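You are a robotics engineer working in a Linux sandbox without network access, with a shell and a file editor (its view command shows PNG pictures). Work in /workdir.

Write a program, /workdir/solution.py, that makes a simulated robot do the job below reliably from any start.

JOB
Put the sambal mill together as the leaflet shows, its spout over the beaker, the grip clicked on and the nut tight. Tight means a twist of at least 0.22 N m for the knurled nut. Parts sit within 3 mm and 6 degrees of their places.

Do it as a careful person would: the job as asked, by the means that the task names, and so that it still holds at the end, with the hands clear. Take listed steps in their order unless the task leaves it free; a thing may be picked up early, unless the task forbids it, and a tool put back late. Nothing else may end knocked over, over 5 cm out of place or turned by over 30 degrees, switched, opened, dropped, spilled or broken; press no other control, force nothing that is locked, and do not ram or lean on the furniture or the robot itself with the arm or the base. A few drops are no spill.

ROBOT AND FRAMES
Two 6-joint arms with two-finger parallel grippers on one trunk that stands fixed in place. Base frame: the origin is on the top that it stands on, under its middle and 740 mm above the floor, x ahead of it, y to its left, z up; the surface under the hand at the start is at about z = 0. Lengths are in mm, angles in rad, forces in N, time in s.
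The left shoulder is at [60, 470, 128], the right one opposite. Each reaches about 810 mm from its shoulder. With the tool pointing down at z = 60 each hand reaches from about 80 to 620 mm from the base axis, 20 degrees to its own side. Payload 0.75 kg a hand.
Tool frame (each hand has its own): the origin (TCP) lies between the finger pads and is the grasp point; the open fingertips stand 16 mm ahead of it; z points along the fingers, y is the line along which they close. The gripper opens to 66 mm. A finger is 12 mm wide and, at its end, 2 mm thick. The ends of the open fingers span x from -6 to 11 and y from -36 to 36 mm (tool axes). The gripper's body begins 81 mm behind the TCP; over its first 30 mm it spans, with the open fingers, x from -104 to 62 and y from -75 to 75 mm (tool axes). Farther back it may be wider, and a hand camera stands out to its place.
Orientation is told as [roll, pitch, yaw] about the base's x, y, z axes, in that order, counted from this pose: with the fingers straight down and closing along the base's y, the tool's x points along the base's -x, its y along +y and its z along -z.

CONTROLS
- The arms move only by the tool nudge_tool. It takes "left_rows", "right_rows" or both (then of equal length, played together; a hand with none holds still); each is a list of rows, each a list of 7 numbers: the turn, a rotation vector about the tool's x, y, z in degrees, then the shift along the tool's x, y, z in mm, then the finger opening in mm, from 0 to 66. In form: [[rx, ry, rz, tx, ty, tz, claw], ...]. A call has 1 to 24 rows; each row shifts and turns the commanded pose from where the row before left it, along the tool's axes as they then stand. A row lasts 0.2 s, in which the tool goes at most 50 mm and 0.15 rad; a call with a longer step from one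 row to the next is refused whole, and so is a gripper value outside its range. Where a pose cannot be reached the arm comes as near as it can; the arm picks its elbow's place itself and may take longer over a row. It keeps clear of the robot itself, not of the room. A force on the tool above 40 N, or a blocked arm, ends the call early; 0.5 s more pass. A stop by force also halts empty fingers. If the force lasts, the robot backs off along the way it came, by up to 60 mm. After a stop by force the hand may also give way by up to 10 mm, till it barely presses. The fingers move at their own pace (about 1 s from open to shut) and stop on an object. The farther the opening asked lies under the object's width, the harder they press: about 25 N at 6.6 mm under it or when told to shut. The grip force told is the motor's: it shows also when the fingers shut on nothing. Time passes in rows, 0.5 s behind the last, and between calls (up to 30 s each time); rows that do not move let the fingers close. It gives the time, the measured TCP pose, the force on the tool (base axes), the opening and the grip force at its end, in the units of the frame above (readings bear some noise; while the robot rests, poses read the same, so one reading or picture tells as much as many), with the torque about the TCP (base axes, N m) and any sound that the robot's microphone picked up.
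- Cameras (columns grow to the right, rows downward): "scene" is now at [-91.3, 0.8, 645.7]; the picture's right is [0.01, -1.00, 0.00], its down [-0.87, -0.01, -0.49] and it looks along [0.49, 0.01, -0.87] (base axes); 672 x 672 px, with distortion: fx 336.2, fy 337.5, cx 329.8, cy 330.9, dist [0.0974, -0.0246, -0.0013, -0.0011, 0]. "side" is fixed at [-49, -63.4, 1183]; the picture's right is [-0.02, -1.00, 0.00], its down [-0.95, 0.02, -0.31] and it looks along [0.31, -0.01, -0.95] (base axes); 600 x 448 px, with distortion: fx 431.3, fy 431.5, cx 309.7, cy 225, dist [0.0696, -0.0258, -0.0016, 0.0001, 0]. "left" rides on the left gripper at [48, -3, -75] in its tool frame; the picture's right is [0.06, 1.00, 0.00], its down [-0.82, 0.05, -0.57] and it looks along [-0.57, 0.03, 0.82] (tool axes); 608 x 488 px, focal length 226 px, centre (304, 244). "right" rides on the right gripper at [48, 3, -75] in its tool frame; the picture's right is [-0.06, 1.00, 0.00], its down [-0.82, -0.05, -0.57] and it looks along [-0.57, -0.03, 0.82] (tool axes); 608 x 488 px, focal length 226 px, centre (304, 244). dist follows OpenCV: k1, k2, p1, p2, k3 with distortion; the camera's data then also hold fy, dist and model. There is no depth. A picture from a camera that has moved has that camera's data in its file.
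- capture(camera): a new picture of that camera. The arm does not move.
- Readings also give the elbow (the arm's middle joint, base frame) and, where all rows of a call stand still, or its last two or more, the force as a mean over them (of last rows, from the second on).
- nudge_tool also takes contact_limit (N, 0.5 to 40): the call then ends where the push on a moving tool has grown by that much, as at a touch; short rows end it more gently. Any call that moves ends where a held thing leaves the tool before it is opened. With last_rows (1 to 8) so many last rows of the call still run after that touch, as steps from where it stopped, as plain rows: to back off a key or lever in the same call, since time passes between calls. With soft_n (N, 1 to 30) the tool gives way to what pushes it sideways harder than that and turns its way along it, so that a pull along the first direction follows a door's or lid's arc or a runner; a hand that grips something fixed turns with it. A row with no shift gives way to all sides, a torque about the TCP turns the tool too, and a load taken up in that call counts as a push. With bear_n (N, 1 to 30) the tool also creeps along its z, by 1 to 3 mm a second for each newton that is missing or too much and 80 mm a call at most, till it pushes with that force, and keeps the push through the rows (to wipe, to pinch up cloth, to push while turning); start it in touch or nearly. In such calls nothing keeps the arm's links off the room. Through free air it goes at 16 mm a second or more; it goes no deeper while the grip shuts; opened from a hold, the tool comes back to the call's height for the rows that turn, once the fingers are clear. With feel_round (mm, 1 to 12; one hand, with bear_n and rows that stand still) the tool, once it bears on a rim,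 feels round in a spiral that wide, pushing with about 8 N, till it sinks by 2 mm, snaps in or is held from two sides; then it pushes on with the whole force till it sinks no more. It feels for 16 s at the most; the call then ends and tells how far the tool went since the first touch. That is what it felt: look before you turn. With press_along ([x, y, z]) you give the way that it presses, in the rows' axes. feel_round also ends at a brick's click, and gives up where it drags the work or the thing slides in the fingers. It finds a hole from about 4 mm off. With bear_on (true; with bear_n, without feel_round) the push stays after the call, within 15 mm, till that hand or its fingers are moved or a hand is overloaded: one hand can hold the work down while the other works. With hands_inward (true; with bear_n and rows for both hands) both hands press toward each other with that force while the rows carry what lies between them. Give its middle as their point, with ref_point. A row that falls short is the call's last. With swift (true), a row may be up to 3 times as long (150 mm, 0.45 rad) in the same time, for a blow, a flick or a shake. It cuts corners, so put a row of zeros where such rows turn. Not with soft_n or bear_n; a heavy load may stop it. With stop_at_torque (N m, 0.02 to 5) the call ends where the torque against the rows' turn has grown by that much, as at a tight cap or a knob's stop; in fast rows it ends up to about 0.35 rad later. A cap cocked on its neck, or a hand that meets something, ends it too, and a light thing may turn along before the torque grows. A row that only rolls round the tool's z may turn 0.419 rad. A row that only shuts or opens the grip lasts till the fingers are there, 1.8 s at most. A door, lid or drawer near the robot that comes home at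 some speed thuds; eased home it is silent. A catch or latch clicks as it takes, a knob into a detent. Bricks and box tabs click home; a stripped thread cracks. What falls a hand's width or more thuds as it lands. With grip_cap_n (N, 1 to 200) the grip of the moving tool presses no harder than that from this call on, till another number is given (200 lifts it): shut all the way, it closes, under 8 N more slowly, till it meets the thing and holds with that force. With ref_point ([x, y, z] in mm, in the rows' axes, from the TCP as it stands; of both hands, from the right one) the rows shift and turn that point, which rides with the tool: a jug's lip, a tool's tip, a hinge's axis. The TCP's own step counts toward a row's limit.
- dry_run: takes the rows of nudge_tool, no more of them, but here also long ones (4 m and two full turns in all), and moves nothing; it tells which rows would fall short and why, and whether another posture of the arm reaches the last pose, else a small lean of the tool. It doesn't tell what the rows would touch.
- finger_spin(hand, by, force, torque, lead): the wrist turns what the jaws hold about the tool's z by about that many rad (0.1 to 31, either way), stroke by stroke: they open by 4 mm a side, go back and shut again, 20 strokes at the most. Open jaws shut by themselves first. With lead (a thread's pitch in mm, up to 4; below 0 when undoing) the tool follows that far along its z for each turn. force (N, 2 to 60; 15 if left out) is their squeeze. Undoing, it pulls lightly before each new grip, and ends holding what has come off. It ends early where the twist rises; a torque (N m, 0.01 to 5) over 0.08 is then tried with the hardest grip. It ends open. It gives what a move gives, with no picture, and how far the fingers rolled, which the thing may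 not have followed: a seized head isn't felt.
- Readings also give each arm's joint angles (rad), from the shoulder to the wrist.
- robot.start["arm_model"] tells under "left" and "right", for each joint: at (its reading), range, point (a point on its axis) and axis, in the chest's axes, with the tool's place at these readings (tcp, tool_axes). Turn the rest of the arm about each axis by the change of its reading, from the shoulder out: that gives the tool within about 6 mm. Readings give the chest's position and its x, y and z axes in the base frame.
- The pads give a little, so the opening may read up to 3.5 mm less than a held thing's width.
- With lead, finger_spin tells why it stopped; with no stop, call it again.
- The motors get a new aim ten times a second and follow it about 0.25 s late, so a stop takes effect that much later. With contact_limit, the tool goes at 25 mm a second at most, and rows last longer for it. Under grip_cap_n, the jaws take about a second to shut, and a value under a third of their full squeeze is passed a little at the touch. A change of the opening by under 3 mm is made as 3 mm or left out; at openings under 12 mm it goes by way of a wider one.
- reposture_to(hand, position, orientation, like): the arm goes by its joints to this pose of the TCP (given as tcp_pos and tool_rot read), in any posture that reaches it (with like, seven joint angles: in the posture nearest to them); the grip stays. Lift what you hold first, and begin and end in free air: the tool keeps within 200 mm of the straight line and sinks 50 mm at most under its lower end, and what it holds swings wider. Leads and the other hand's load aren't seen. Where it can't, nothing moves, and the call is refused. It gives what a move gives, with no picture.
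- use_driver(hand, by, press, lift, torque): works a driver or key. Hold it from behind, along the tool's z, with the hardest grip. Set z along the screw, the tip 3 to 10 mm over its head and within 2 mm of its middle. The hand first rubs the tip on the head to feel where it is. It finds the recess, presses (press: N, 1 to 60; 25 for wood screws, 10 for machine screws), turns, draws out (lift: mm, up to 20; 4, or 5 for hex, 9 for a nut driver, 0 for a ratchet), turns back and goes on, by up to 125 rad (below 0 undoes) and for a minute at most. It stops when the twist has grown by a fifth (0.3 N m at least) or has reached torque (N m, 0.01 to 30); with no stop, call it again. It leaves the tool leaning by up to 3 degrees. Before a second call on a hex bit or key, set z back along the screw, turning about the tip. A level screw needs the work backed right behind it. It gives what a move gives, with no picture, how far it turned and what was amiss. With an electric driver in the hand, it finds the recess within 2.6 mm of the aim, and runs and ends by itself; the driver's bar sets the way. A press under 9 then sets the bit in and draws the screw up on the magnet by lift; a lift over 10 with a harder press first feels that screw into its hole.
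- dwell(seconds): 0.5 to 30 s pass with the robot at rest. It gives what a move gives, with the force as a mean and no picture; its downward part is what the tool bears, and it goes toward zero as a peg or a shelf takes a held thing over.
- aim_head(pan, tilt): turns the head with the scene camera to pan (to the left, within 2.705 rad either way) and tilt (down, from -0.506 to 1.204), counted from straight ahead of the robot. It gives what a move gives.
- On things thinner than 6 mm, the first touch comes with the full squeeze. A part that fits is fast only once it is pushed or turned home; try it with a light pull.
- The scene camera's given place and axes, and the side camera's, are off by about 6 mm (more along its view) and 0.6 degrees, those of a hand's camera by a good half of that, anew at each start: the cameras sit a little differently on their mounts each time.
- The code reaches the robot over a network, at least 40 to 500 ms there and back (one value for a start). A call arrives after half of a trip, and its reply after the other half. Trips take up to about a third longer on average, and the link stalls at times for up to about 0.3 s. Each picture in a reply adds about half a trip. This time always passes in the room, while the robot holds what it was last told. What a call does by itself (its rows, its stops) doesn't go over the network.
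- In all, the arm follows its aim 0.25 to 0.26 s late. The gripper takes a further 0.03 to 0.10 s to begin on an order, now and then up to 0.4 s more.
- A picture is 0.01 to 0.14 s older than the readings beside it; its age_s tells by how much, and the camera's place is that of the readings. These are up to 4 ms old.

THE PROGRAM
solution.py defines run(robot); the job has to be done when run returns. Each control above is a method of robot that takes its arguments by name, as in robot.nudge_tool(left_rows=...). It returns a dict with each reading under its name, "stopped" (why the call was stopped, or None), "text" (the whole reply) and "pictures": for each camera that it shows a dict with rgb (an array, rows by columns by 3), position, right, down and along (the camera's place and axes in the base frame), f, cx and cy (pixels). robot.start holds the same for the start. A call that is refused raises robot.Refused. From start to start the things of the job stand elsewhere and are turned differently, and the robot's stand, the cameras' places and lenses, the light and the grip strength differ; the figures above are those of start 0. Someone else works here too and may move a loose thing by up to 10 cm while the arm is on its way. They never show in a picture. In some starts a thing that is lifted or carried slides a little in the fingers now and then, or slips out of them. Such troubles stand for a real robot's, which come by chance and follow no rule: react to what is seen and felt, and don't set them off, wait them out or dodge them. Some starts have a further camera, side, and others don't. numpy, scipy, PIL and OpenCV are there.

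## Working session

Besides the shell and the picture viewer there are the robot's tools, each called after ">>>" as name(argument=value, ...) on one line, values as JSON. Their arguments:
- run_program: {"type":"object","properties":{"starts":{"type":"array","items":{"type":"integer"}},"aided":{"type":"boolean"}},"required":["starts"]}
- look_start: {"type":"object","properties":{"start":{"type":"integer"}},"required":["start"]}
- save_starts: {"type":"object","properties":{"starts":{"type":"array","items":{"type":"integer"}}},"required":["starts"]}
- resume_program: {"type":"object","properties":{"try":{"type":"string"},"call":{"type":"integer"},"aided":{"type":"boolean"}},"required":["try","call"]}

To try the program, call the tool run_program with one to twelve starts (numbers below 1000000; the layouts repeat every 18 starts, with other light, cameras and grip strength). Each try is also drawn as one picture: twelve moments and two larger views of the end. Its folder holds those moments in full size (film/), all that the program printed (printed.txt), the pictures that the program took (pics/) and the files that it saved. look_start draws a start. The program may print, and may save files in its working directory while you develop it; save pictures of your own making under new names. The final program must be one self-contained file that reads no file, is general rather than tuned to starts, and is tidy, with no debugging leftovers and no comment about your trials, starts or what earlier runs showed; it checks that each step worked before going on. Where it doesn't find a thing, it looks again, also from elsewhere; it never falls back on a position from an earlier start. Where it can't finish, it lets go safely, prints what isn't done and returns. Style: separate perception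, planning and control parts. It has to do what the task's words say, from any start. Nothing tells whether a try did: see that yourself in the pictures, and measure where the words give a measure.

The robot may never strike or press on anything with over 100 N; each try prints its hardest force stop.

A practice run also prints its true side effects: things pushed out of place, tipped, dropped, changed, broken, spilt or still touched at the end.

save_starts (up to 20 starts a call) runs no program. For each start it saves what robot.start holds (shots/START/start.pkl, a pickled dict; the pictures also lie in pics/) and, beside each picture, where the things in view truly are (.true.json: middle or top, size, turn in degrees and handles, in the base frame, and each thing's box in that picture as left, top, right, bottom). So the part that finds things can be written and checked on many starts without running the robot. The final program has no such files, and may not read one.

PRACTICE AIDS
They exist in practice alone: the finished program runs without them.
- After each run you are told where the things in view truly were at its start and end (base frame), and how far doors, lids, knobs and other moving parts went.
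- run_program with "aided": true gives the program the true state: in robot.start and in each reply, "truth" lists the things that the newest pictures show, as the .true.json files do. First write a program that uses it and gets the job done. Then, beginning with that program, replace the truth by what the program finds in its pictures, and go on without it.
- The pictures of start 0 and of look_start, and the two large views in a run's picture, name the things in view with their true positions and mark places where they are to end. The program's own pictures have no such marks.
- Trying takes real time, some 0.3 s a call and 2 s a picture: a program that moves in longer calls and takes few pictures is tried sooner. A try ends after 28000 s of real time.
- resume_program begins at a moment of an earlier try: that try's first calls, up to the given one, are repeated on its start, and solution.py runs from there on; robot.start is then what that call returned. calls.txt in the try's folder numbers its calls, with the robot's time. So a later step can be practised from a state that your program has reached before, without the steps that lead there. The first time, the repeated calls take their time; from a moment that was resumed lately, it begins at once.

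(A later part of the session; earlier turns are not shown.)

```bash
cd /workdir/dev; cat src/a_head.py src/b_shapes.py src/f_kin.py src/g_clear.py
```

```text
"""Assembles the sambal mill with two arms, guided by the head camera and the hand cameras.

The file has four parts: geometry (frames and the shapes of the things), perception, planning and control.
Lengths are in mm; angles are in degrees unless a name says otherwise.
"""
import re
from copy import copy
from functools import partial
from itertools import islice
from typing import NamedTuple

import cv2
import numpy as np
from scipy import ndimage
from scipy.optimize import least_squares, linear_sum_assignment
from scipy.spatial import ConvexHull, cKDTree
from scipy.spatial.transform import Rotation

UP = np.array([0.0, 0.0, 1.0])


class Trouble(Exception):
    """A step did not work out."""


# ======================================================================================================
# Geometry
# ======================================================================================================

def turn(axis, degrees):
    """Rotation matrix about a named axis or a vector."""
    if isinstance(axis, str):
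        axis = np.eye(3)['xyz'.index(axis)]
    return Rotation.from_rotvec(unit(axis) * np.radians(degrees)).as_matrix()


def rotvec(matrix):
    return np.degrees(Rotation.from_matrix(matrix).as_rotvec())


def from_rotvec(degrees):
    return Rotation.from_rotvec(np.radians(degrees)).as_matrix()


def unit(vector):
    vector = np.asarray(vector, float)
    return vector / (np.linalg.norm(vector, axis=-1, keepdims=True) + 1e-12)


def frame(position=(0, 0, 0), axes=np.eye(3)):
    pose = np.eye(4)
    pose[:3, :3], pose[:3, 3] = axes, position
    return pose


def standing(x, y, z=0.0, yaw=0.0):
    return frame((x, y, z), turn('z', yaw))


def inverse(pose):
    return frame(-pose[:3, :3].T @ pose[:3, 3], pose[:3, :3].T)


def carry(pose, points):
    return np.asarray(points, float) @ pose[:3, :3].T + pose[:3, 3]


def shifted(pose, shift):
    return frame(pose[:3, 3] + shift, pose[:3, :3])


def stepped(pose, step):
    """The pose shifted by step[:3] and turned about its own origin by the rotation vector step[3:]."""
    return frame(pose[:3, 3] + step[:3], from_rotvec(step[3:]) @ pose[:3, :3])


def step_between(start, end):
    return np.concatenate([end[:3, 3] - start[:3, 3], rotvec(end[:3, :3] @ start[:3, :3].T)])


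def yaw_of(pose):
    return np.degrees(np.arctan2(pose[1, 0] - pose[0, 1], pose[0, 0] + pose[1, 1]))


def angle_between(a, b):
    return np.degrees(np.arccos(np.clip(unit(a) @ unit(b), -1, 1)))


def wrap(degrees, period=360.0):
    return (degrees + period / 2) % period - period / 2


def aligning(a, b):
    """The smallest rotation that takes direction a to direction b."""
    axis = np.cross(a, b)
    return turn(axis, angle_between(a, b)) if np.linalg.norm(axis) > 1e-9 else np.eye(3)


def regular(corners, flats, phase=0.0, centre=(0, 0)):
    """Regular polygon by its width across flats; the first flat faces the direction phase."""
    angles = np.radians(phase + (np.arange(corners) + 0.5) * 360 / corners)
    return np.c_[np.cos(angles), np.sin(angles)] * flats / 2 / np.cos(np.pi / corners) + centre


def rectangle(x0, x1, y0, y1):
    return np.array([(x0, y0), (x1, y0), (x1, y1), (x0, y1)], float)


class Outline:
    """A filled polygon with a quick test of whether points lie well inside it."""
    CELL = 0.25

    def __init__(self, corners, margin):
        corners = np.asarray(corners, float)
        self.low = corners.min(0) - 2
        size = np.ceil((corners.max(0) + 2 - self.low) / self.CELL).astype(int)
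        grid = np.zeros((size[1], size[0]), np.uint8)
        cv2.fillPoly(grid, [np.round((corners - self.low) / self.CELL * 16).astype(np.int32)], 1, shift=4)
        reach = int(round(abs(margin) / self.CELL))
        self.grid = (cv2.erode if margin > 0 else cv2.dilate)(grid, np.ones((2 * reach + 1,) * 2, np.uint8)) > 0

    def holds(self, a, b):
        column = np.clip((a - self.low[0]) / self.CELL + 0.5, 0, self.grid.shape[1] - 1).astype(np.intp)
        row = np.clip((b - self.low[1]) / self.CELL + 0.5, 0, self.grid.shape[0] - 1).astype(np.intp)
        return self.grid[row, column]


def circle(radius, step):
    angles = np.linspace(0, 2 * np.pi, int(np.ceil(2 * np.pi * radius / step)), endpoint=False)
    return radius * np.c_[np.cos(angles), np.sin(angles)]


def along_outline(corners, step):
    """Points on a closed polygon, no farther apart than step."""
    return np.vstack([np.linspace(a, b, int(np.ceil(np.linalg.norm(b - a) / step)), endpoint=False)
                      for a, b in zip(corners, np.roll(corners, -1, 0))])


class Edges(NamedTuple):
    """Points on edges, each with its tangent, the length that it stands for, its weight and whether the picture
    must be brighter on the tangent's left."""
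    points: np.ndarray
    tangents: np.ndarray
    spans: np.ndarray
    weights: np.ndarray
    signed: np.ndarray
    labels: np.ndarray  # DEV


def joined(edges):
    return Edges(*map(np.concatenate, zip(*edges)))


class Shape:
    """A rigid thing: the edges that show in pictures, the solids that hide them and points on its skin."""
    SKIN, GRAIN = 0.5, 6.0

    def __init__(self, spacing=1.5):
        self.spacing = spacing
        self.cloud, self.pieces = np.zeros((0, 3)), []
        self.fixed, self.cones, self.solids = [], [], []
        self.names = []  # DEV
        self.low = self.high = np.zeros(3)

    def _edge(self, points, tangents, signed=False, label=0):
        count = len(points)
        return Edges(points, tangents, np.full(count, self.spacing), np.ones(count), np.full(count, signed),
                     np.full(count, label))

    def _skin(self, loops):
        first = len(self.cloud)
        self.cloud = np.vstack([self.cloud, *loops])
        self.pieces.append((first, len(self.cloud)))
        self.low, self.high = self.cloud.min(0) - 1, self.cloud.max(0) + 1

    def ring(self, radius, z, centre=(0, 0), arc=(0, 360), bright=0):
        """A circular edge; bright tells whether, seen from above, it is brighter inside (1) or outside (-1)."""
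        count = max(12, int(np.radians(arc[1] - arc[0]) * radius / self.spacing))
        angles = np.radians(arc[0] + (np.arange(count) + 0.5) / count * (arc[1] - arc[0]))
        cos, sin = np.cos(angles), np.sin(angles)
        points = np.c_[centre[0] + radius * cos, centre[1] + radius * sin, np.full(count, z)]
        self.fixed.append(self._edge(points, np.c_[-sin, cos, np.zeros(count)] * (bright or 1), bool(bright), len(self.names)))
        self.names.append(('ring', radius, z, tuple(centre)))  # DEV
        return self

    def line(self, start, end):
        self.fixed.append(self._straight(np.array(start, float), np.array(end, float), len(self.names)))
        self.names.append(('line', tuple(start), tuple(end)))  # DEV
        return self

    def _straight(self, start, end, label=0):
        count = max(2, int(np.linalg.norm(end - start) / self.spacing))
        share = (np.arange(count)[:, None] + 0.5) / count
        return self._edge(start + share * (end - start), np.tile(unit(end - start), (count, 1)), False, label)

    def loop(self, corners, z):
        for a, b in zip(corners, np.roll(corners, -1, 0)):
            self.line((*a, z), (*b, z))
        return self

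    def posts(self, corners, z0, z1):
        for corner in corners:
            self.line((*corner, z0), (*corner, z1))
        return self

    def flank(self, r0, z0, r1, z1, centre=(0, 0)):
        """The two outline edges of a cylinder or cone, which move with the viewpoint."""
        self.cones.append((r0, z0, r1, z1, centre, len(self.names)))
        self.names.append(('flank', r0, z0, r1, z1, tuple(centre)))  # DEV
        return self

    def lathe(self, profile, centre=(0, 0)):
        profile = np.array(profile, float)
        self._skin([np.c_[circle(r, self.GRAIN) + centre, np.full(len(circle(r, self.GRAIN)), z)]
                    for r, z in along_outline(profile, self.GRAIN)])
        profile[profile[:, 0] == 0, 0] = -1.5
        outline = Outline(profile, self.SKIN)
        self.solids.append((True, lambda p: outline.holds(np.hypot(p[..., 0] - centre[0], p[..., 1] - centre[1]),
                                                          p[..., 2])))
        return self

    def prism(self, corners, z0, z1, solid=True):
        """Adds an upright prism or, with solid false, cuts it out of what has been added so far."""
        skin = self.SKIN if solid else -self.SKIN
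        outline = Outline(corners, skin)
        if solid:
            rim = along_outline(corners, self.GRAIN)
            self._skin([np.c_[rim, np.full(len(rim), z)]
                        for z in np.linspace(z0, z1, int(np.ceil((z1 - z0) / self.GRAIN)) + 1)])
        self.solids.append((solid, lambda p: outline.holds(p[..., 0], p[..., 1])
                            & (p[..., 2] > z0 + skin) & (p[..., 2] < z1 - skin)))
        return self

    def holds(self, points):
        inside = np.zeros(points.shape[:-1], bool)
        for solid, test in self.solids:
            inside = inside | test(points) if solid else inside & ~test(points)
        return inside

    def hides(self, points, eye):
        """Which points (in the shape's frame) it hides from the eye."""
        hidden = np.zeros(len(points), bool)
        if not self.solids:
            return hidden
        rays = eye - points
        length = np.linalg.norm(rays, axis=1)
        rays = rays / length[:, None] + 1e-9
        a, b = (self.low - points) / rays, (self.high - points) / rays
        enter = np.maximum(np.minimum(a, b).max(1), 0)
        leave = np.minimum(np.maximum(a, b).min(1), length)
        hit = np.flatnonzero(leave > enter)
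        if len(hit):
            depth = enter[hit, None] + np.arange(0, (leave - enter)[hit].max() + 1, 1.0)
            depth = np.minimum(depth, leave[hit, None])
            hidden[hit] = self.holds(points[hit, None] + depth[..., None] * rays[hit, None]).any(1)
        return hidden

    def edges(self, eye):
        """All edges as seen from the eye (in the shape's frame)."""
        edges = list(self.fixed)
        for r0, z0, r1, z1, centre, label in self.cones:
            away = eye[:2] - centre
            cosine = (r0 + (r1 - r0) / (z1 - z0) * (eye[2] - z0)) / (np.hypot(*away) + 1e-9)
            for side in (-1, 1) if abs(cosine) < 0.98 else ():
                angle = np.arctan2(away[1], away[0]) + side * np.arccos(cosine)
                out = np.array([np.cos(angle), np.sin(angle)])
                edges.append(self._straight(np.r_[centre + r0 * out, z0], np.r_[centre + r1 * out, z1], label))
        return joined(edges)


class Group:
    """Shapes that stand fixed to each other, each as (shape, pose, weight of its edges)."""

    def __init__(self, members):
        self.members = members

    def hides(self, points, eye):
        hidden = np.zeros(len(points), bool)
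        for shape, pose, _ in self.members:
            back = inverse(pose)
            hidden[~hidden] = shape.hides(carry(back, points[~hidden]), carry(back, eye))
        return hidden

    def edges(self, eye):
        edges = [(shape.edges(carry(inverse(pose), eye)), pose, weight) for shape, pose, weight in self.members if weight]
        return joined([own._replace(points=carry(pose, own.points), tangents=own.tangents @ pose[:3, :3].T,
                                    weights=own.weights * weight) for own, pose, weight in edges])


# The shapes of the things. Each stands on z = 0 with its axis at the origin. The base's x runs from the beaker's
# ring to the spindle, the pan's spout points along its -x and the crank's arm along its +x.

PLATE_TOP, FLANGE_TOP, BOSS_TOP, SPINDLE_TOP, SPINDLE_RADIUS = 10.0, 70.0, 86.2, 216.0, 4.75
RING_X, CRANK_LENGTH, PIN_TOP = -92.1, 85.0, 35.0


def tube(spacing, inner, outer, z0, z1):
    shape = Shape(spacing).lathe([(inner, z0), (outer, z0), (outer, z1), (inner, z1)])
    return shape.ring(outer, z0).ring(outer, z1).ring(inner, z1).flank(outer, z0, outer, z1)


def base_shape():
    plate, boss = rectangle(-129.2, 54.4, -69.4, 69.4), regular(4, 20)
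    shape = Shape(1.5).prism(plate, 0, PLATE_TOP).loop(plate, PLATE_TOP).loop(plate, 0)
    for bolt in rectangle(-114.7, 40, -54.9, 54.9):
        shape.ring(6.45, 16, bolt)
    shape.ring(27.4, 14.6, (RING_X, 0))
    shape.lathe([(0, 0), (33.7, 0), (33.7, PLATE_TOP), (21.1, 24), (21.1, 64), (34, 64), (34, FLANGE_TOP),
                 (0, FLANGE_TOP)])
    shape.ring(21.1, 24).flank(21.1, 24, 21.1, 64).ring(33.8, 64).ring(33.8, FLANGE_TOP)
    shape.prism(boss, FLANGE_TOP - 1, BOSS_TOP).loop(boss, FLANGE_TOP).loop(boss, BOSS_TOP)
    return shape.posts(boss, FLANGE_TOP, BOSS_TOP)


def spindle_shape():
    r = SPINDLE_RADIUS
    shape = Shape(1.0).lathe([(0, BOSS_TOP - 2), (r, BOSS_TOP - 2), (r, SPINDLE_TOP), (0, SPINDLE_TOP)])
    return shape.flank(r, BOSS_TOP, r, SPINDLE_TOP - 1).ring(4.2, SPINDLE_TOP)


def beaker_shape():
    shape = Shape(1.5).lathe([(0, 0), (25, 0), (28, 45), (26, 45), (23, 2), (0, 2)])
    return shape.ring(28, 45).ring(26, 45).ring(25, 0).ring(23, 2).flank(25, 0, 28, 45)


def pan_shape():
    hole = regular(4, 21.2)
    shape = Shape(1.5).lathe([(0, 0), (55, 0), (55, 28), (52, 28), (52, 4), (0, 4)]).prism(hole, -1, 4, False)
    shape.prism(rectangle(-80, -50, -13.8, 13.8), 0, 28).prism(rectangle(-81, -45, -11, 11), 4, 29, False)
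    for radius, z in ((55, 28), (52, 28), (55, 0), (52, 4)):
        shape.ring(radius, z, arc=(-166, 166))
    for side in (-1, 1):
        for y, z in ((13.8, 28), (11, 28), (13.8, 0), (11, 4)):
            shape.line((-52, side * y, z), (-80, side * y, z))
        shape.line((-80, side * 13.8, 0), (-80, side * 13.8, 28))
    return shape.line((-80, -11, 4), (-80, 11, 4)).loop(hole, 4).flank(55, 0, 55, 28)


def stone_shape():
    hole = regular(4, 21.0)
    shape = Shape(1.2).lathe([(0, 0), (29, 0), (29, 22), (0, 22)]).prism(hole, -1, 23, False)
    return shape.loop(hole, 22).ring(29, 22).ring(29, 0).flank(29, 0, 29, 22)


def runner_shape():
    hexagon = regular(6, 18, 30)
    shape = tube(1.2, 19, 29, 0, 21).lathe([(5.5, 0), (12.5, 0), (12.5, 66), (5.5, 66)])
    shape.prism(hexagon, 65, 79).loop(hexagon, 79).loop(regular(6, 15.9, 30), 80).posts(hexagon, 66, 79)
    return shape.flank(12.5, 21, 12.5, 66).ring(12.5, 66).ring(5.5, 80)


def hopper_shape():
    shape = Shape(1.5).lathe([(30, 0), (33, 0), (33, 6), (28, 11), (51, 35.4), (51, 46), (48, 46), (48, 36),
                              (23.6, 9.5), (23.6, 6), (30, 6)])
    shape.ring(51, 46).ring(48, 46).ring(51, 35.4).ring(48, 36).ring(23.6, 9.5).ring(33, 0).ring(33, 6)
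    return shape.flank(51, 35.4, 51, 46).flank(28, 11, 51, 35.4).flank(33, 0, 33, 6)


def crank_shape():
    end = (CRANK_LENGTH, 0)
    shape = Shape(1.0).lathe([(5.3, 0), (17, 0), (17, 14), (15, 14), (15, 17), (5.3, 17)])
    shape.prism(rectangle(12, CRANK_LENGTH, -8, 8), 0, 10.2)
    shape.lathe([(0, 0), (11, 0), (11, 10.2), (4, 10.2), (4, PIN_TOP), (0, PIN_TOP)], end)
    shape.ring(17, 0).ring(17, 14).ring(15, 17).ring(5.3, 17).flank(17, 0, 17, 14)
    shape.ring(11, 0, end).ring(11, 10.2, end, (-135, 135)).flank(11, 0, 11, 10.2, end)
    for y, z in ((-8, 0), (8, 0), (-8, 10.2), (8, 10.2)):
        shape.line((16, y, z), (CRANK_LENGTH - 8, y, z))
    return shape.flank(4, 10.2, 4, PIN_TOP - 1, end).ring(4, PIN_TOP - 1, end).ring(4, 10.2, end)


def spring_shape():
    shape = Shape(0.6).lathe([(6.1, 0), (9.2, 0), (9.2, 17), (6.1, 17)]).flank(9.2, 1, 9.2, 16)
    return shape.ring(9.2, 16.8).ring(8.3, 16.8, bright=1).ring(6.4, 16.8).ring(6.1, 1.3)


def nut_shape():
    return tube(0.8, 5.2, 16.8, 4, 15).lathe([(5.2, 0), (10, 0), (10, 5), (5.2, 5)])


def grip_shape():
    profile = [(11.5, 0), (11.5, 25), (14.8, 30), (14.8, 42), (10, 48)]
    shape = Shape(1.0).lathe([(0, 0)] + profile + [(0, 48)])
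    for (r0, z0), (r1, z1) in zip(profile, profile[1:]):
        shape.flank(r0, z0, r1, z1)
    return shape.ring(11.5, 0).ring(14.8, 30).ring(14.8, 42).ring(10, 48)


def leaflet_shape():
    shape = Shape(4.0).prism(rectangle(0, 2, -210, 210), 0, 300)
    for y in (-150, -90, -30, 30, 90, 150):
        shape.prism(rectangle(0, 2, y - 30, y + 30), 0, 300)
    for z in (0, 97, 186, 275, 300):
        shape.line((-1, -205, z), (-1, 205, z))
    for y, z0, z1 in ((-210, 0, 300), (-122, 97, 275), (-41, 8, 275), (41, 97, 275), (122, 8, 275), (210, 0, 300)):
        shape.line((-1, y, z0), (-1, y, z1))
    return shape


def robot_body():
    """The mast and the feet of the arms as (shape, pose)."""
    mast = Shape().lathe([(0, 0), (49, 0), (49, 46), (0, 46)]).prism(regular(4, 62), 46, 110)
    foot = Shape().lathe([(0, 0), (108, 0), (108, 20), (0, 20)]).lathe([(0, 20), (66, 20), (62, 150), (0, 150)])
    foot.prism(rectangle(-215, 0, -60, 60), 0, 80)
    return [(mast, standing(0, 0)), (Shape().prism(regular(4, 38), 0, 450), frame((-10, 0, 105), turn('y', -19))),
            (foot, standing(60, 470)), (foot, standing(60, -470))]


ROBOT_BODY = robot_body()
SHAPES = {'base': base_shape(), 'spindle': spindle_shape(), 'leaflet': leaflet_shape(),
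          'beaker': beaker_shape(), 'pan': pan_shape(), 'stone': stone_shape(),
          'spacer': tube(0.6, 5.8, 9, 0, 10).ring(5.8, 0), 'runner': runner_shape(), 'hopper': hopper_shape(),
          'crank': crank_shape(), 'spring': spring_shape(), 'nut': nut_shape(), 'grip': grip_shape()}
ROUND = ('beaker', 'spacer', 'hopper', 'spring', 'nut', 'grip')


# ======================================================================================================
# Planning: the arms' kinematics
# ======================================================================================================

SHOULDERS = {'left': np.array([60.0, 470.0, 128.0]), 'right': np.array([60.0, -470.0, 128.0])}
JOINT_LOW = np.array([-170.0, -100.0, 6.0, -170.0, 10.0, -171.0])
JOINT_HIGH = np.array([170.0, 66.0, 172.0, 170.0, 122.0, 171.0])
UPPER_ARM, FOREARM, HAND = np.array([60.0, 0.0, 300.0]), 300.0, 200.0
TOOL_DOWN = np.diag([-1.0, 1.0, -1.0])


def about_z_then_y(first, second):
    a, b = np.radians(first), np.radians(second)
    ca, sa, cb, sb = np.cos(a), np.sin(a), np.cos(b), np.sin(b)
    return np.array([[ca * cb, -sa, ca * sb], [sa * cb, ca, sa * sb], [-sb, 0.0, cb]])


def arm_points(side, joints):
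    """Elbow, wrist and tool pose at these joint angles."""
    elbow = SHOULDERS[side] + about_z_then_y(joints[0], joints[1]) @ UPPER_ARM
    forearm = about_z_then_y(joints[0], joints[1] + joints[2])
    wrist = elbow + FOREARM * forearm[:, 2]
    axes = forearm @ about_z_then_y(joints[3], joints[4]) @ about_z_then_y(joints[5], 0.0)
    return elbow, wrist, frame(wrist + HAND * axes[:, 2], axes)


def tool_pose(side, joints):
    return arm_points(side, joints)[2]


def joints_for(side, pose):
    """Joint angles for a tool pose, elbow up; a pose out of reach gives the stretched arm."""
    wrist = pose[:3, 3] - HAND * pose[:3, 2] - SHOULDERS[side]
    upper, crook = np.linalg.norm(UPPER_ARM), np.arctan2(UPPER_ARM[0], UPPER_ARM[2])
    bend = np.arccos(np.clip((wrist @ wrist - upper ** 2 - FOREARM ** 2) / (2 * upper * FOREARM), -1, 1))
    lean = np.arctan2(np.hypot(wrist[0], wrist[1]), wrist[2]) \
        - np.arctan2(FOREARM * np.sin(bend), upper + FOREARM * np.cos(bend))
    heading = np.arctan2(wrist[1], wrist[0])
    hand = about_z_then_y(np.degrees(heading), np.degrees(lean + bend)).T @ pose[:3, :3]
    return np.degrees([heading, lean - crook, bend + crook, np.arctan2(hand[1, 2], hand[0, 2]),
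                       np.arccos(np.clip(hand[2, 2], -1, 1)), np.arctan2(hand[2, 1], -hand[2, 0])])


def joint_room(joints):
    """Degrees to the nearest joint limit or to the stretched elbow; below zero the pose is not to be had."""
    return min((joints - JOINT_LOW).min(), (JOINT_HIGH - joints).min(), joints[2] - 30.0)


def hand_axes(azimuth, lean, camera_up=False):
    """Fingers that lean from straight down toward the azimuth and close level, across that direction."""
    return about_z_then_y(azimuth, -lean) @ about_z_then_y(180.0 * camera_up, 0.0) @ TOOL_DOWN
# ======================================================================================================
# Planning: keeping clear of things
# ======================================================================================================

# Boxes (x0, x1, y0, y1, z0, z1) round the gripper's rail, motor, wrist and what is mounted on it.
HAND_BOXES = [(-20, 20, -75, 75, -98, -81), (-24, 24, -26, 26, -160, -98), (-25, 25, -35, 35, -222, -160),
              (-104, -58, -22, 22, -128, -106), (-60, -20, -22, 22, -135, -112), (44, 62, -10, 10, -94, -74),
              (20, 50, -10, 10, -98, -84)]
FAR_ENOUGH, FOREARM_RADIUS = 40.0, 42.0


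def box_corners(x0, x1, y0, y1, z0, z1):
    return np.array([(x, y, z) for x in (x0, x1) for y in (y0, y1) for z in (z0, z1)], float)


class Bulk:
    """The room that the hand takes up at an opening, with the corners of a load, as convex pieces."""

    def __init__(self, opening, load=None):
        wedge = np.vstack([box_corners(-2.5, 8, 0, 2, 17, 17), box_corners(-18, 16.4, 0, 22, -27, -27)])
        fingers = [(piece + (0, opening / 2, 0)) * (1, sign, 1)
                   for piece in (wedge, box_corners(-27, 20, 5, 42, -81, -25)) for sign in (-1, 1)]
        pieces = fingers + [box_corners(*box) for box in HAND_BOXES] + ([] if load is None else [load])
        self.corners, self.body = np.vstack(pieces), np.vstack(pieces[2:])
        self.low, self.high = self.corners.min(0) - FAR_ENOUGH, self.corners.max(0) + FAR_ENOUGH
        self.planes = np.concatenate([np.resize(np.unique(ConvexHull(piece).equations.round(4), axis=0), (6, 4))
                                      for piece in pieces]).astype(np.float32)

    def gap_to(self, points):
        """The least distance to points given in the hand's frame."""
        points = points[((points > self.low) & (points < self.high)).all(1)].astype(np.float32)
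        beyond = self.planes[:, :3] @ points.T + self.planes[:, 3:]
        return float(beyond.reshape(len(self.planes) // 6, 6, -1).max(1).min(initial=FAR_ENOUGH))


def load_corners(name, pose):
    """The corners of a box round a part at this pose."""
    return carry(pose, box_corners(*np.c_[SHAPES[name].low, SHAPES[name].high].ravel()))


class Obstacles:
    """Points on everything that an arm must not touch."""

    def __init__(self, things, clutter=np.zeros((0, 3))):
        self.points = np.vstack([carry(pose, shape.cloud) for shape, pose in things] + [clutter])
        self.tree, self.tall = cKDTree(self.points), self.points[self.points[:, 2] > 100][::3]

    def gap(self, side, joints, bulk, tips_too=True):
        """The least distance of hand and forearm from the points and from the table."""
        elbow, wrist, pose = arm_points(side, joints)
        near = self.points[self.tree.query_ball_point(carry(pose, (-15, 0, -70)), 190.0, return_sorted=False)]
        along = np.clip((self.tall - elbow) @ (wrist - elbow) / FOREARM ** 2, 0, 1)
        forearm = np.linalg.norm(self.tall - elbow - along[:, None] * (wrist - elbow), axis=1).min(initial=200.0)
        table = carry(pose, bulk.corners if tips_too else bulk.body)[:, 2].min()
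        return min(bulk.gap_to(carry(inverse(pose), near)), forearm - FOREARM_RADIUS, table)


def joint_line(side, start, end, step, swing=7.5):
    """Joint angles from start (left out) to end, so close that the tool goes at most step mm and swing degrees."""
    poses = [tool_pose(side, start + share * (end - start)) for share in np.linspace(0, 1, 9)]
    moves = np.array([step_between(a, b) for a, b in zip(poses, poses[1:])])
    count = max(np.linalg.norm(moves[:, :3], axis=1).max() * 8 / step, np.abs(end - start).max() / 10,
                np.linalg.norm(moves[:, 3:], axis=1).max() * 8 / swing, 1)
    return list(np.linspace(start, end, int(np.ceil(count)) + 1)[1:])


def find_route(side, start, end, bulk, obstacles):
    """Joint angles to pass on the way to end that keep a margin, which grows from what the two ends allow."""
    ends = [(tool_pose(side, joints), obstacles.gap(side, joints, bulk) - 2) for joints in (start, end)]

    def free(a, b):
        for joints in joint_line(side, a, b, 15.0, 5.0):
            pose = tool_pose(side, joints)
            need = min(margin, *(gap + growth * np.linalg.norm(pose[:3, 3] - at[:3, 3]) for at, gap in ends))
            if obstacles.gap(side, joints, bulk) < need:
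                return False
        return True

    def moved(pose, shift):
        return joints_for(side, shifted(pose, shift))

    chance = np.random.default_rng(0)
    for margin, growth in ((25.0, 0.15), (16.0, 0.06), (9.0, 0.02)):
        if free(start, end):
            return [end]
        for count in range(160):
            spread = min(count * 3.0, 110.0)
            first, last = (moved(pose, chance.normal(0, spread, 3) * (1, 1, 0) + UP * chance.uniform(0, 330 - min(
                pose[2, 3], 270))) for pose, _ in ends)
            middle = moved(tool_pose(side, (start + end) / 2), chance.normal(0, spread, 3) + UP * chance.uniform(20, 160))
            for stops in ([middle], [first], [last], [first, last]):
                route = [start, *stops, end]
                if min(map(joint_room, stops)) > 0 and all(map(free, route, route[1:])):
                    return route[1:]
    raise Trouble('there is no free way for the arm')
```

```bash
cd /workdir/dev; cat src/h_grasps.py src/k_arm.py
```

```text
# ======================================================================================================
# Planning: how to hold and move each part
# ======================================================================================================

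class Grasp(NamedTuple):
    """Width between the pads, opening on the way, fingertip height on the part, the hand's leans (best first),
    the radius of the wall that is pinched (0: across the middle) and the bearings that the part allows."""
    width: float
    opening: float
    height: float
    leans: tuple
    wall: float = 0.0
    bearings: tuple = tuple(range(0, 360, 15))

    def let_go(self, width):
        return min(self.opening, max(width, self.width) + 14.0)


GRASPS = {'beaker': Grasp(52.5, 66, 18, (28, 10, 45)),
          'pan': Grasp(3, 22, 9, (20, 30, 10, 40), 53.5),
          'stone': Grasp(58, 66, 13, (41,)), 'spacer': Grasp(18, 36, 2.5, (43,)),
          'runner': Grasp(25, 46, 36, (28, 38)), 'hopper': Grasp(3, 20, 37, (20, 30, 40), 49.5),
          'crank': Grasp(34, 52, 3, (28, 38), 0, (-30, -15, 0, 15, 30, 150, 165, 180, 195, 210)),
          'spring': Grasp(17, 38, 4, (28, 38)), 'nut': Grasp(33.6, 52, 3, (28, 38)),
          'grip': Grasp(29.6, 66, 35, (50, 60, 70, 80), 0, (180,))}
ROUGH_STYLES = [(0, False), (20, False), (35, False), (50, False), (20, True), (35, True), (45, True)]
HOVER = 90.0


def hand_at(spot, bearing, lean, camera_up=True):
    """The hand's pose with the lowest corners of its fingertips on either side of the spot."""
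    axes = hand_axes(bearing, lean, camera_up)
    corner = 2.75 + (-5.25 if camera_up else 5.25) * min(lean / 20, 1)
    return frame(spot - axes @ (corner, 0, 17), axes)


def holds_for(name, rough=False):
    """(penalty, the hand's pose in the part's frame); rough holds only serve to move it on the table."""
    grasp = GRASPS[name]
    if name == 'grip' and rough:
        return [(penalty, inverse(LYING) @ hand_at((x, 0, 4), bearing + back, lean, camera_up))
                for penalty, x, bearing in ((0.0, -11, 0), (0.8, 8, 0), (1.5, 0, 90)) for back in (0, 180)
                for lean, camera_up in ROUGH_STYLES]
    if name == 'grip':
        return [(0.3 * rank, frame(UP * grasp.height, hand_axes(180, lean, True)) @ frame((-2.75, 0, -10)))
                for rank, lean in enumerate(grasp.leans)]
    styles = ROUGH_STYLES if rough else [(lean, True) for lean in grasp.leans]
    holds = []
    for rank, (lean, camera_up) in enumerate(styles):
        for bearing in grasp.bearings:
            for wall in {grasp.wall, -grasp.wall}:
                spot = turn('z', bearing) @ (0, wall, grasp.height)
                hidden_arm = abs(wrap(bearing, 180)) / 30 * (name == 'crank')
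                if name != 'pan' or spot[0] > -0.6 * grasp.wall:
                    holds.append(((0.3 * rank + hidden_arm) * (not rough), hand_at(spot, bearing, lean, camera_up)))
    if name == 'runner' and rough:
        holds += [(penalty + 0.7, shifted(hold, UP * 20)) for penalty, hold in holds]
    return holds


class Move(NamedTuple):
    """An arm takes a part with this hold and brings it to the goal pose: its final one, or one on the table."""
    cost: float
    side: str
    hold: np.ndarray
    goal: np.ndarray
    final: bool = True


class Access:
    """Rates how well an arm can go straight down to a hand pose from a given height above it. Poses like those
    that have been tried in vain cost more."""

    def __init__(self, obstacles, opening, rise, least_gap, tried=()):
        self.obstacles, self.bulk, self.least_gap, self.known = obstacles, Bulk(opening), least_gap, {}
        self.lifts, self.tried = np.linspace(0, rise, 2 + int(rise / 45)), tried

    def rate(self, side, pose):
        """(cost, joint angles at the top), or None."""
        key = side, (pose[:3] * (20, 20, 20, 0.5)).round().astype(int).tobytes()
            self.known[key] = self._rate(side, pose)

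    def _rate(self, side, pose):
        way = [joints_for(side, shifted(pose, UP * lift)) for lift in self.lifts]
        room, gap = min(map(joint_room, way)), FAR_ENOUGH
        if room < 0 or np.abs(np.diff(way, axis=0)).max() > 30:
            return None
        for joints in way:
            gap = min(gap, self.obstacles.gap(side, joints, self.bulk, tips_too=False))
            if gap < self.least_gap:
                return None
        repeats = sum(np.linalg.norm(step_between(pose, other) / (25, 25, 25, 9, 9, 9)) < 1 for other in self.tried)
        tightness = 0.7 * max(self.least_gap, 2) * np.exp(-(gap - self.least_gap) / 5)
        return 2.5 * np.exp(-room / 12) + tightness + 0.7 * repeats, way[-1]


def best_move(start, goals, holds, taking, placing):
    """The cheapest move from the start pose to one of the (penalty, goal pose), or None."""
    moves = []
    for side in SHOULDERS:
        for penalty, hold in holds:
            if joint_room(joints_for(side, start @ hold)) < 0:
                continue
            ends = [(extra, goal, placing.rate(side, goal @ hold)) for extra, goal in goals]
            ends = [end for end in ends if end[2]]
            begin = taking.rate(side, start @ hold) if ends else None
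            moves += [Move(penalty + extra + begin[0] + cost + np.abs(joints - begin[1]).max() / 300, side, hold, goal)
                      for extra, goal, (cost, joints) in (ends if begin else ())]
    return min(moves, key=lambda move: move.cost, default=None)


def free_places(name, obstacles, near, spacing, yaws):
    """For spots on the table, the nearest first, the poses in which the part can rest there with room round it."""
    low = cKDTree(obstacles.points[obstacles.points[:, 2] < 120, :2])
    spots = np.array([(x, y) for x in range(60, 481, spacing) for y in range(-325, 326, spacing)], float)
    spots = spots[low.query(spots)[0] > LOOKS[name][1] + 22]
    for spot in spots[np.argsort(np.linalg.norm(spots - near, axis=1))]:
        places = [standing(*spot, 0, yaw) @ at_rest(name) for yaw in yaws]
        places = [place for place in places if low.query(carry(place, SHAPES[name].cloud[::3])[:, :2])[0].min() > 20]
        if places:
            yield places


def plan_move(name, start, goals, rise, obstacles, tried=()):
    """The move that brings a part to one of its goals or, where that is awkward, to a handier place on the table."""
    for margin in (5.0, 0.0):
        taking = Access(obstacles, GRASPS[name].opening, HOVER, margin, tried)
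        placing = Access(obstacles, GRASPS[name].let_go(0), rise, margin - 4, tried)
        moves = moves_for(name, start, goals, taking, placing)
        if moves:
            return min(moves, key=lambda move: move.cost)
    raise Trouble(f'neither arm can get at the {name}')


def moves_for(name, start, goals, taking, placing):
    holds, obstacles = holds_for(name), taking.obstacles
    direct = best_move(start, goals, holds, taking, placing)
    if direct and direct.cost < 6:
        return [direct]
    holds = [entry for entry in holds
             if any(placing.rate(side, goal @ entry[1]) for side in SHOULDERS for _, goal in goals)]
    moves = [direct._replace(cost=direct.cost - 2)] if direct else []
    any_yaw, rough = len(goals) > 12 and name != 'grip', holds_for(name, rough=True)
    if not any(taking.rate(side, start @ hold) for side in SHOULDERS for _, hold in rough):
        return moves
    for places in islice(free_places(name, obstacles, (start[:2, 3] + goals[0][1][:2, 3]) / 2, 50, range(0, 360, 30)), 36):
        onward = [best_move(place, goals, holds, taking, placing) for place in places[:1 if any_yaw else None]]
        onward = [(move.cost, place) for move, place in zip(onward * len(places), places) if move]
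        relay = best_move(start, onward, rough, taking, taking) if onward else None
        if relay:
            moves.append(relay._replace(final=False))
            if relay.cost < 3 or len(moves) > 4:
                break
    return moves


def resting_place(side, load, obstacles, near):
    """A pose on the table in which an arm can put down its load."""
    access = Access(obstacles, GRASPS[load.name].opening, HOVER, 5.0)
    choices = []
    for places in free_places(load.name, obstacles, near, 25, range(0, 360, 20)):
        rated = [(access.rate(side, place @ load.hold), place) for place in places]
        choices += [(rating[0], place) for rating, place in rated if rating]
        if any(cost < 1.5 for cost, _ in choices):
            break
    if not choices:
        raise Trouble(f'there is no place to put the {load.name} down')
    return min(choices, key=lambda choice: choice[0])[1]


def viewpoints(side, target, mount, obstacles, distance, height):
    """Joint angles from which the hand's camera looks down at the target, with the fingertips at least that high."""
    found, bulk = [], Bulk(66.0)
    for lean, camera_up in ((0, False), (15, False), (10, True), (30, True), (45, True)):
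        for bearing in range(0, 360, 20):
            axes = hand_axes(bearing, lean, camera_up)
            sight = axes @ mount[:3, :3] @ unit((0, -0.25, 1))
            pose = frame(target - distance * sight - axes @ mount[:3, 3], axes)
            pose[2, 3] = max(pose[2, 3], height + 17)
            joints = joints_for(side, pose)
            if joint_room(joints) > 8 and obstacles.gap(side, joints, bulk) > 35:
                found.append(joints)
    return found


def lookout(side, hand, radius, obstacles):
    """A pose above a grasp, drawn back so far that the fingers do not hide a part of that radius."""
    back = -unit(hand[:3, 0] * (1, 1, 0))
    for share in (1.0, 0.6, 0.3):
        pose = shifted(hand, UP * HOVER + back * share * (radius + 30))
        joints = joints_for(side, pose)
        if joint_room(joints) > 0 and obstacles.gap(side, joints, Bulk(66.0)) > 20:
            return pose
    return shifted(hand, UP * HOVER)


def side_looks(side, view, mount, hand, load, spot):
    """Two level shifts of the hand, small and well apart, at which its camera sees the spot past the load."""
    view, choices = copy(view), []
    rim = spot + np.c_[circle(8, 6), np.zeros(len(circle(8, 6)))]
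    for angle in range(0, 360, 20):
        for distance in range(14, 70, 5):
            pose = shifted(hand, turn('z', angle) @ (distance, 0, 0))
            view.pose, back = pose @ mount, inverse(pose @ load.pose)
            hidden = SHAPES[load.name].hides(carry(back, rim), carry(back, view.eye)) | ~view.shows(view.project(rim))
            if not hidden.any():
                choices.append((joint_room(joints_for(side, pose)), pose[:3, 3] - hand[:3, 3]))
                break
    enough = min(12.0, max([room for room, _ in choices], default=0.0) - 8)
    choices = [shift for room, shift in choices if room > max(enough, 0.0)]
    if not choices:
        raise Trouble(f'the {load.name} hides its place from the camera')
    near = min(choices, key=np.linalg.norm)
    return max(choices, key=lambda shift: np.linalg.norm(shift - near) - 0.9 * np.linalg.norm(shift)), near


class Stroke(NamedTuple):
    """An arm turns the nut clockwise, with the hand at this lean, through these bearings."""
    side: str
    lean: float
    bearings: np.ndarray

    def poses(self, nut):
        """The hand's poses for a nut whose underside has its middle at that point."""
        return [hand_at(nut + UP * 2.0, bearing, self.lean, False) for bearing in self.bearings]


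def plan_stroke(tip, obstacles):
    """The handiest stroke for a nut that starts at the spindle's tip: wide, and with the hand nearly upright."""
    strokes, bulk, bearings = [], Bulk(GRASPS['nut'].opening), np.arange(540, -180, -7.5)
    for side in SHOULDERS:
        for lean in range(0, 50, 8):
            high, low = ([joints_for(side, pose) for pose in Stroke(side, lean, bearings).poses(tip + UP * lift)]
                         for lift in (10, -25))
            run = []
            for bearing, a, b, before in zip(bearings, high, low, high[:1] + high):
                fine = min(joint_room(a), joint_room(b)) > 5 and np.abs(a - before).max() < 12
                run = run + [bearing] if fine and obstacles.gap(side, b, bulk) > 0 else []
                if 8 < len(run) < 25:
                    strokes.append(Stroke(side, lean, np.array(run)))
    if not strokes:
        raise Trouble('neither arm can turn the nut')
    return max(strokes, key=lambda stroke: 7.5 * len(stroke.bearings) - 2.5 * stroke.lean)


def plan_press(top, obstacles):
    """The side and the pose in which shut fingers bear on a point from above, in the plane where the arm is stiff."""
    access, choices = Access(obstacles, 0.0, 45, -1.0), []
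    for side, shoulder in SHOULDERS.items():
        bearing = np.degrees(np.arctan2(top[1] - shoulder[1], top[0] - shoulder[0]))
        for lean in range(0, 50, 7):
            pose = hand_at(top, bearing, lean, False)
            rating = access.rate(side, shifted(pose, UP * 5))
            choices += [(rating[0] + lean / 25, side, pose)] if rating else []
    if not choices:
        raise Trouble('neither arm can press on the grip')
    return min(choices, key=lambda choice: choice[0])[1:]
# ======================================================================================================
# Control: one arm
# ======================================================================================================

FRICTION = np.array([0.4, 0.5, 0.5, 0.45, 0.25, 0.45])  # degrees by which each joint trails its command
STIFFNESS = np.array([43.0, 265.0, 227.0, 10.0, 37.0, 10.4])  # N m per rad


class Load(NamedTuple):
    """A part in the fingers, its pose in the hand's frame and the hold with which it was taken."""
    name: str
    pose: np.ndarray
    hold: np.ndarray


def in_rows(start, end):
    """Poses up to end, so close together that a row can take each step."""
    step = step_between(start, end)
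    count = int(max(np.linalg.norm(step[:3]) / 49, np.linalg.norm(step[3:]) / 8.4)) + 1
    return [stepped(start, step * row / count) for row in range(1, count)] + [end]


class Arm:
    """One arm with its gripper and camera. Poses are true ones, save for reading and command."""

    def __init__(self, robot, side, world):
        self.robot, self.side, self.world = robot, side, world
        self._note(robot.start)
        self.command, self.claw = self.reading, 66.0
        self.sag = np.array([0.0, 0.14, -0.45, 0.0, 0.15, 0.0])
        self.told_mount = self.mount = inverse(self.reading) @ View(robot.start['pictures'][side]).pose
        self.mounts, self.view, self.load = [], None, None
        self.free_push, self.lost, self.unsure, self.clicked = 3.5, 0.0, False, False

    def _note(self, reply):
        self.reply = reply
        axes = Rotation.from_euler('xyz', self.read('tool_rot')).as_matrix() @ TOOL_DOWN
        self.reading = frame(self.read('tcp_pos'), axes)

    def read(self, name):
        return self.reply[f'{self.side}_{name}']

    @property
    def width(self):
        return self.read('gripper_width')

    @property
    def offsets(self):
        return self.world.calibration.offsets(self.side)

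    @property
    def joints(self):
        return joints_for(self.side, self.reading) + self.offsets

    @property
    def pose(self):
        return tool_pose(self.side, self.joints)

    def carried(self):
        """(shape, pose) of what the hand holds."""
        return [(SHAPES[self.load.name], self.pose @ self.load.pose)] if self.load else []

    def as_read(self, pose):
        return tool_pose(self.side, joints_for(self.side, pose) - self.offsets)

    def send(self, commands):
        """Runs a row for each commanded pose; tells whether they all ran."""
        commands = [pose for a, b in zip([self.command] + commands, commands) for pose in in_rows(a, b)]
        for first in range(0, len(commands), 24):
            poses = [self.command] + commands[first:first + 24]
            steps = [inverse(a) @ b for a, b in zip(poses, poses[1:])]
            rows = [[round(float(value), 5) for value in (*rotvec(step[:3, :3]), *step[:3, 3], self.claw)]
                    for step in steps]
            self._note(self.robot.nudge_tool(**{f'{self.side}_rows': rows}))
            ran = not (self.reply['stopped'] or ('short by' in self.reply['text'] and np.any(np.array(rows)[:, :6])))
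            self.command = poses[-1] if ran else self.reading
            self.unsure |= not (ran or self.reply['stopped'])
            self.clicked |= bool(re.search('heard:.*(click|snap)', self.reply['text']))
            if self.load and self.width < max(GRASPS[self.load.name].width - 6, 0.8):
                name, self.load = self.load.name, None
                raise Trouble(f'the {name} has slipped out of the fingers')
            if not ran:
                return False
        return True

    def go(self, *route, step=45.0):
        """Goes by these joint angles, makes up for the joints' friction and learns how they sag."""
        if self.unsure:
            self.anchor()
        change = route[-1] - (route[-2] if len(route) > 1 else self.joints)
        aims = [joints - self.offsets + self.sag for joints in route]
        last = aims[-1] + FRICTION * np.sign(change) * (np.abs(change) > 0.15)
        stops = [joints_for(self.side, self.command)] + aims[:-1] + [last]
        line = [aim for a, b in zip(stops, stops[1:]) for aim in joint_line(self.side, a, b, step, min(7.5, step / 3))]
        if not self.send([tool_pose(self.side, aim) for aim in line + [last, aims[-1]]]):
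            raise Trouble(f'the {self.side} arm was held up')
        self.lost = 0.0
        self.sag += 0.6 * np.clip(route[-1] - self.joints, -1, 1)

    def anchor(self):
        """Commands the present pose outright: after a row has fallen short, the command is not known."""
        pose = tool_pose(self.side, joints_for(self.side, self.reading) + self.sag)
        angles = Rotation.from_matrix(pose[:3, :3] @ TOOL_DOWN).as_euler('xyz')
        self._note(self.robot.reposture_to(hand=self.side, position=pose[:3, 3].tolist(), orientation=angles.tolist(),
                                           like=self.read('joint angles')))
        self.command, self.unsure = pose, False

    def sweep(self, poses):
        """Runs through closely spaced poses, making up for the joints' friction; tells whether it got to the end."""
        way = np.array([joints_for(self.side, pose) for pose in poses])
        aims = way - self.offsets + self.sag + FRICTION * np.tanh(np.gradient(way, axis=0) / 0.2)
        return self.send([tool_pose(self.side, aim) for aim in aims])

    def reach(self, pose, step=15.0):
        """A short move to a pose, repeated while the hand is still turned amiss."""
        for _ in range(3):
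            self.go(joints_for(self.side, pose), step=step)
            if np.linalg.norm(step_between(self.pose, pose)[3:]) < 0.6:
                break

    def glide(self, shift, step=8.0, rest=1):
        """Shifts the command without turning it."""
        shift = self.as_read(shifted(self.pose, shift))[:3, 3] - self.reading[:3, 3]
        count = int(np.ceil(np.linalg.norm(shift) / step)) or 1
        return self.send([shifted(self.command, shift * min(row / count, 1)) for row in range(1, count + rest + 1)])

    def descend(self, point, target, steer=True, push=3.5, stride=8.0):
        """Lowers a point of the hand to the target, steering it on the way while the joints are in motion.
        It stops where it pushes by that many newtons; gives the height that is left."""
        reach = (target - SHOULDERS[self.side]) * (1, 1, 0)
        out, across = unit(reach), np.cross(UP, unit(reach))
        miss = target - carry(self.pose, point)
        while miss[2] < -0.7 and not self.held_up(push):
            height = -miss[2]
            step = np.clip(height / 3 + self.lost / 3, 2.0 if steer else 3.5, stride)
            shift = -UP * step
            if steer:
                way = np.sign(miss @ across)
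                lag = (joints_for(self.side, self.command) - joints_for(self.side, self.reading))[0]
                slack = np.radians(np.clip(0.15 - way * lag, 0.0, 0.5)) * np.linalg.norm(reach)
                shift += out * np.clip(0.9 * miss @ out, -0.45 * step, 0.45 * step)
                shift += across * (0.6 * miss @ across + way * slack) * (abs(miss @ across) > 0.4)
            ran = self.glide(shift, 4.0)
            miss, force = target - carry(self.pose, point), self.read('contact_force')[2]
            say('  down', miss, step, self.read('contact_force'), level=2)
            if height + miss[2] > 0.7 * step:
                self.free_push, self.lost = np.clip(force, 2.0, 5.0), 0.0
            else:
                self.lost += step - height - miss[2]
            if not ran:
                break
        return max(-miss[2], 0.0)

    def press(self, point, force):
        """Adds that many newtons to the downward push of a point of the hand, bending each joint by its share."""
        joints = self.joints
        heights = [carry(tool_pose(self.side, joints + step), point)[2] for step in np.eye(6) * 0.01]
        levers = np.degrees((np.array(heights) - carry(self.pose, point)[2]) / 0.01) / 1000
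        start, bend = joints_for(self.side, self.command), -np.degrees(force * levers / STIFFNESS)
        return self.send([tool_pose(self.side, aim) for aim in joint_line(self.side, start, start + bend, 5.0, 2.0)])

    def held_up(self, push):
        return self.lost > 12 + 1.7 * push or (self.lost > 3 and self.read('contact_force')[2] > self.free_push + push)

    def ease_off(self):
        """Takes back the push with which a descent has ended."""
        if self.lost > 1:
            self.glide(UP * self.lost)
        self.lost = 0.0

    def rise(self, height, step=12.0):
        """Lifts the hand straight up by about that much, or as far as the arm reaches."""
        top, self.lost = self.pose[2, 3] + height, 0.0
        for _ in range(4):
            lift = top - self.pose[2, 3]
            while lift > 4 and joint_room(joints_for(self.side, shifted(self.pose, UP * lift))) < -8:
                lift -= 4
            if lift <= 4:
                break
            self.glide(UP * lift, step)

    def wiggle(self, point, radius, twist):
        """Circles a point of the hand ever wider and twists the hand about it, keeping the push."""
        start, height = self.command, self.pose[2, 3]
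        pivot = carry(start, point)
        commands = []
        for row in range(1, 24):
            swell = min(1.0, 0.5 + row / 32)
            shift = turn('z', row * 52) @ (radius * swell, 0, 0)
            commands.append(frame(pivot + shift, turn('z', twist * swell * np.sin(row * 0.62))) @ shifted(start, -pivot))
        self.send(commands + [start])
        self.lost = max(self.lost - height + self.pose[2, 3], 0.0)

    def grip(self, opening):
        self.claw = opening
        self.send([self.command] * 3)

    def look(self):
        """A picture of the hand's camera, placed truly and with the fingers masked."""
        picture = self.robot.capture(camera=self.side)['pictures'][self.side]
        view = View(picture)
        self.reading = view.pose @ inverse(self.told_mount)
        if self.width > 60 and len(self.mounts) < 3:
            mount, score = fit_mount(picture, self.told_mount, self.width)
            self.mounts += [step_between(self.told_mount, mount)] * (score > 0.5)
            self.mount = stepped(self.told_mount, np.median(self.mounts or [np.zeros(6)], 0))
        view.pose = self.pose @ self.mount
        mask_fingers(view, self.pose, self.width)
        self.view = view
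        return view
```

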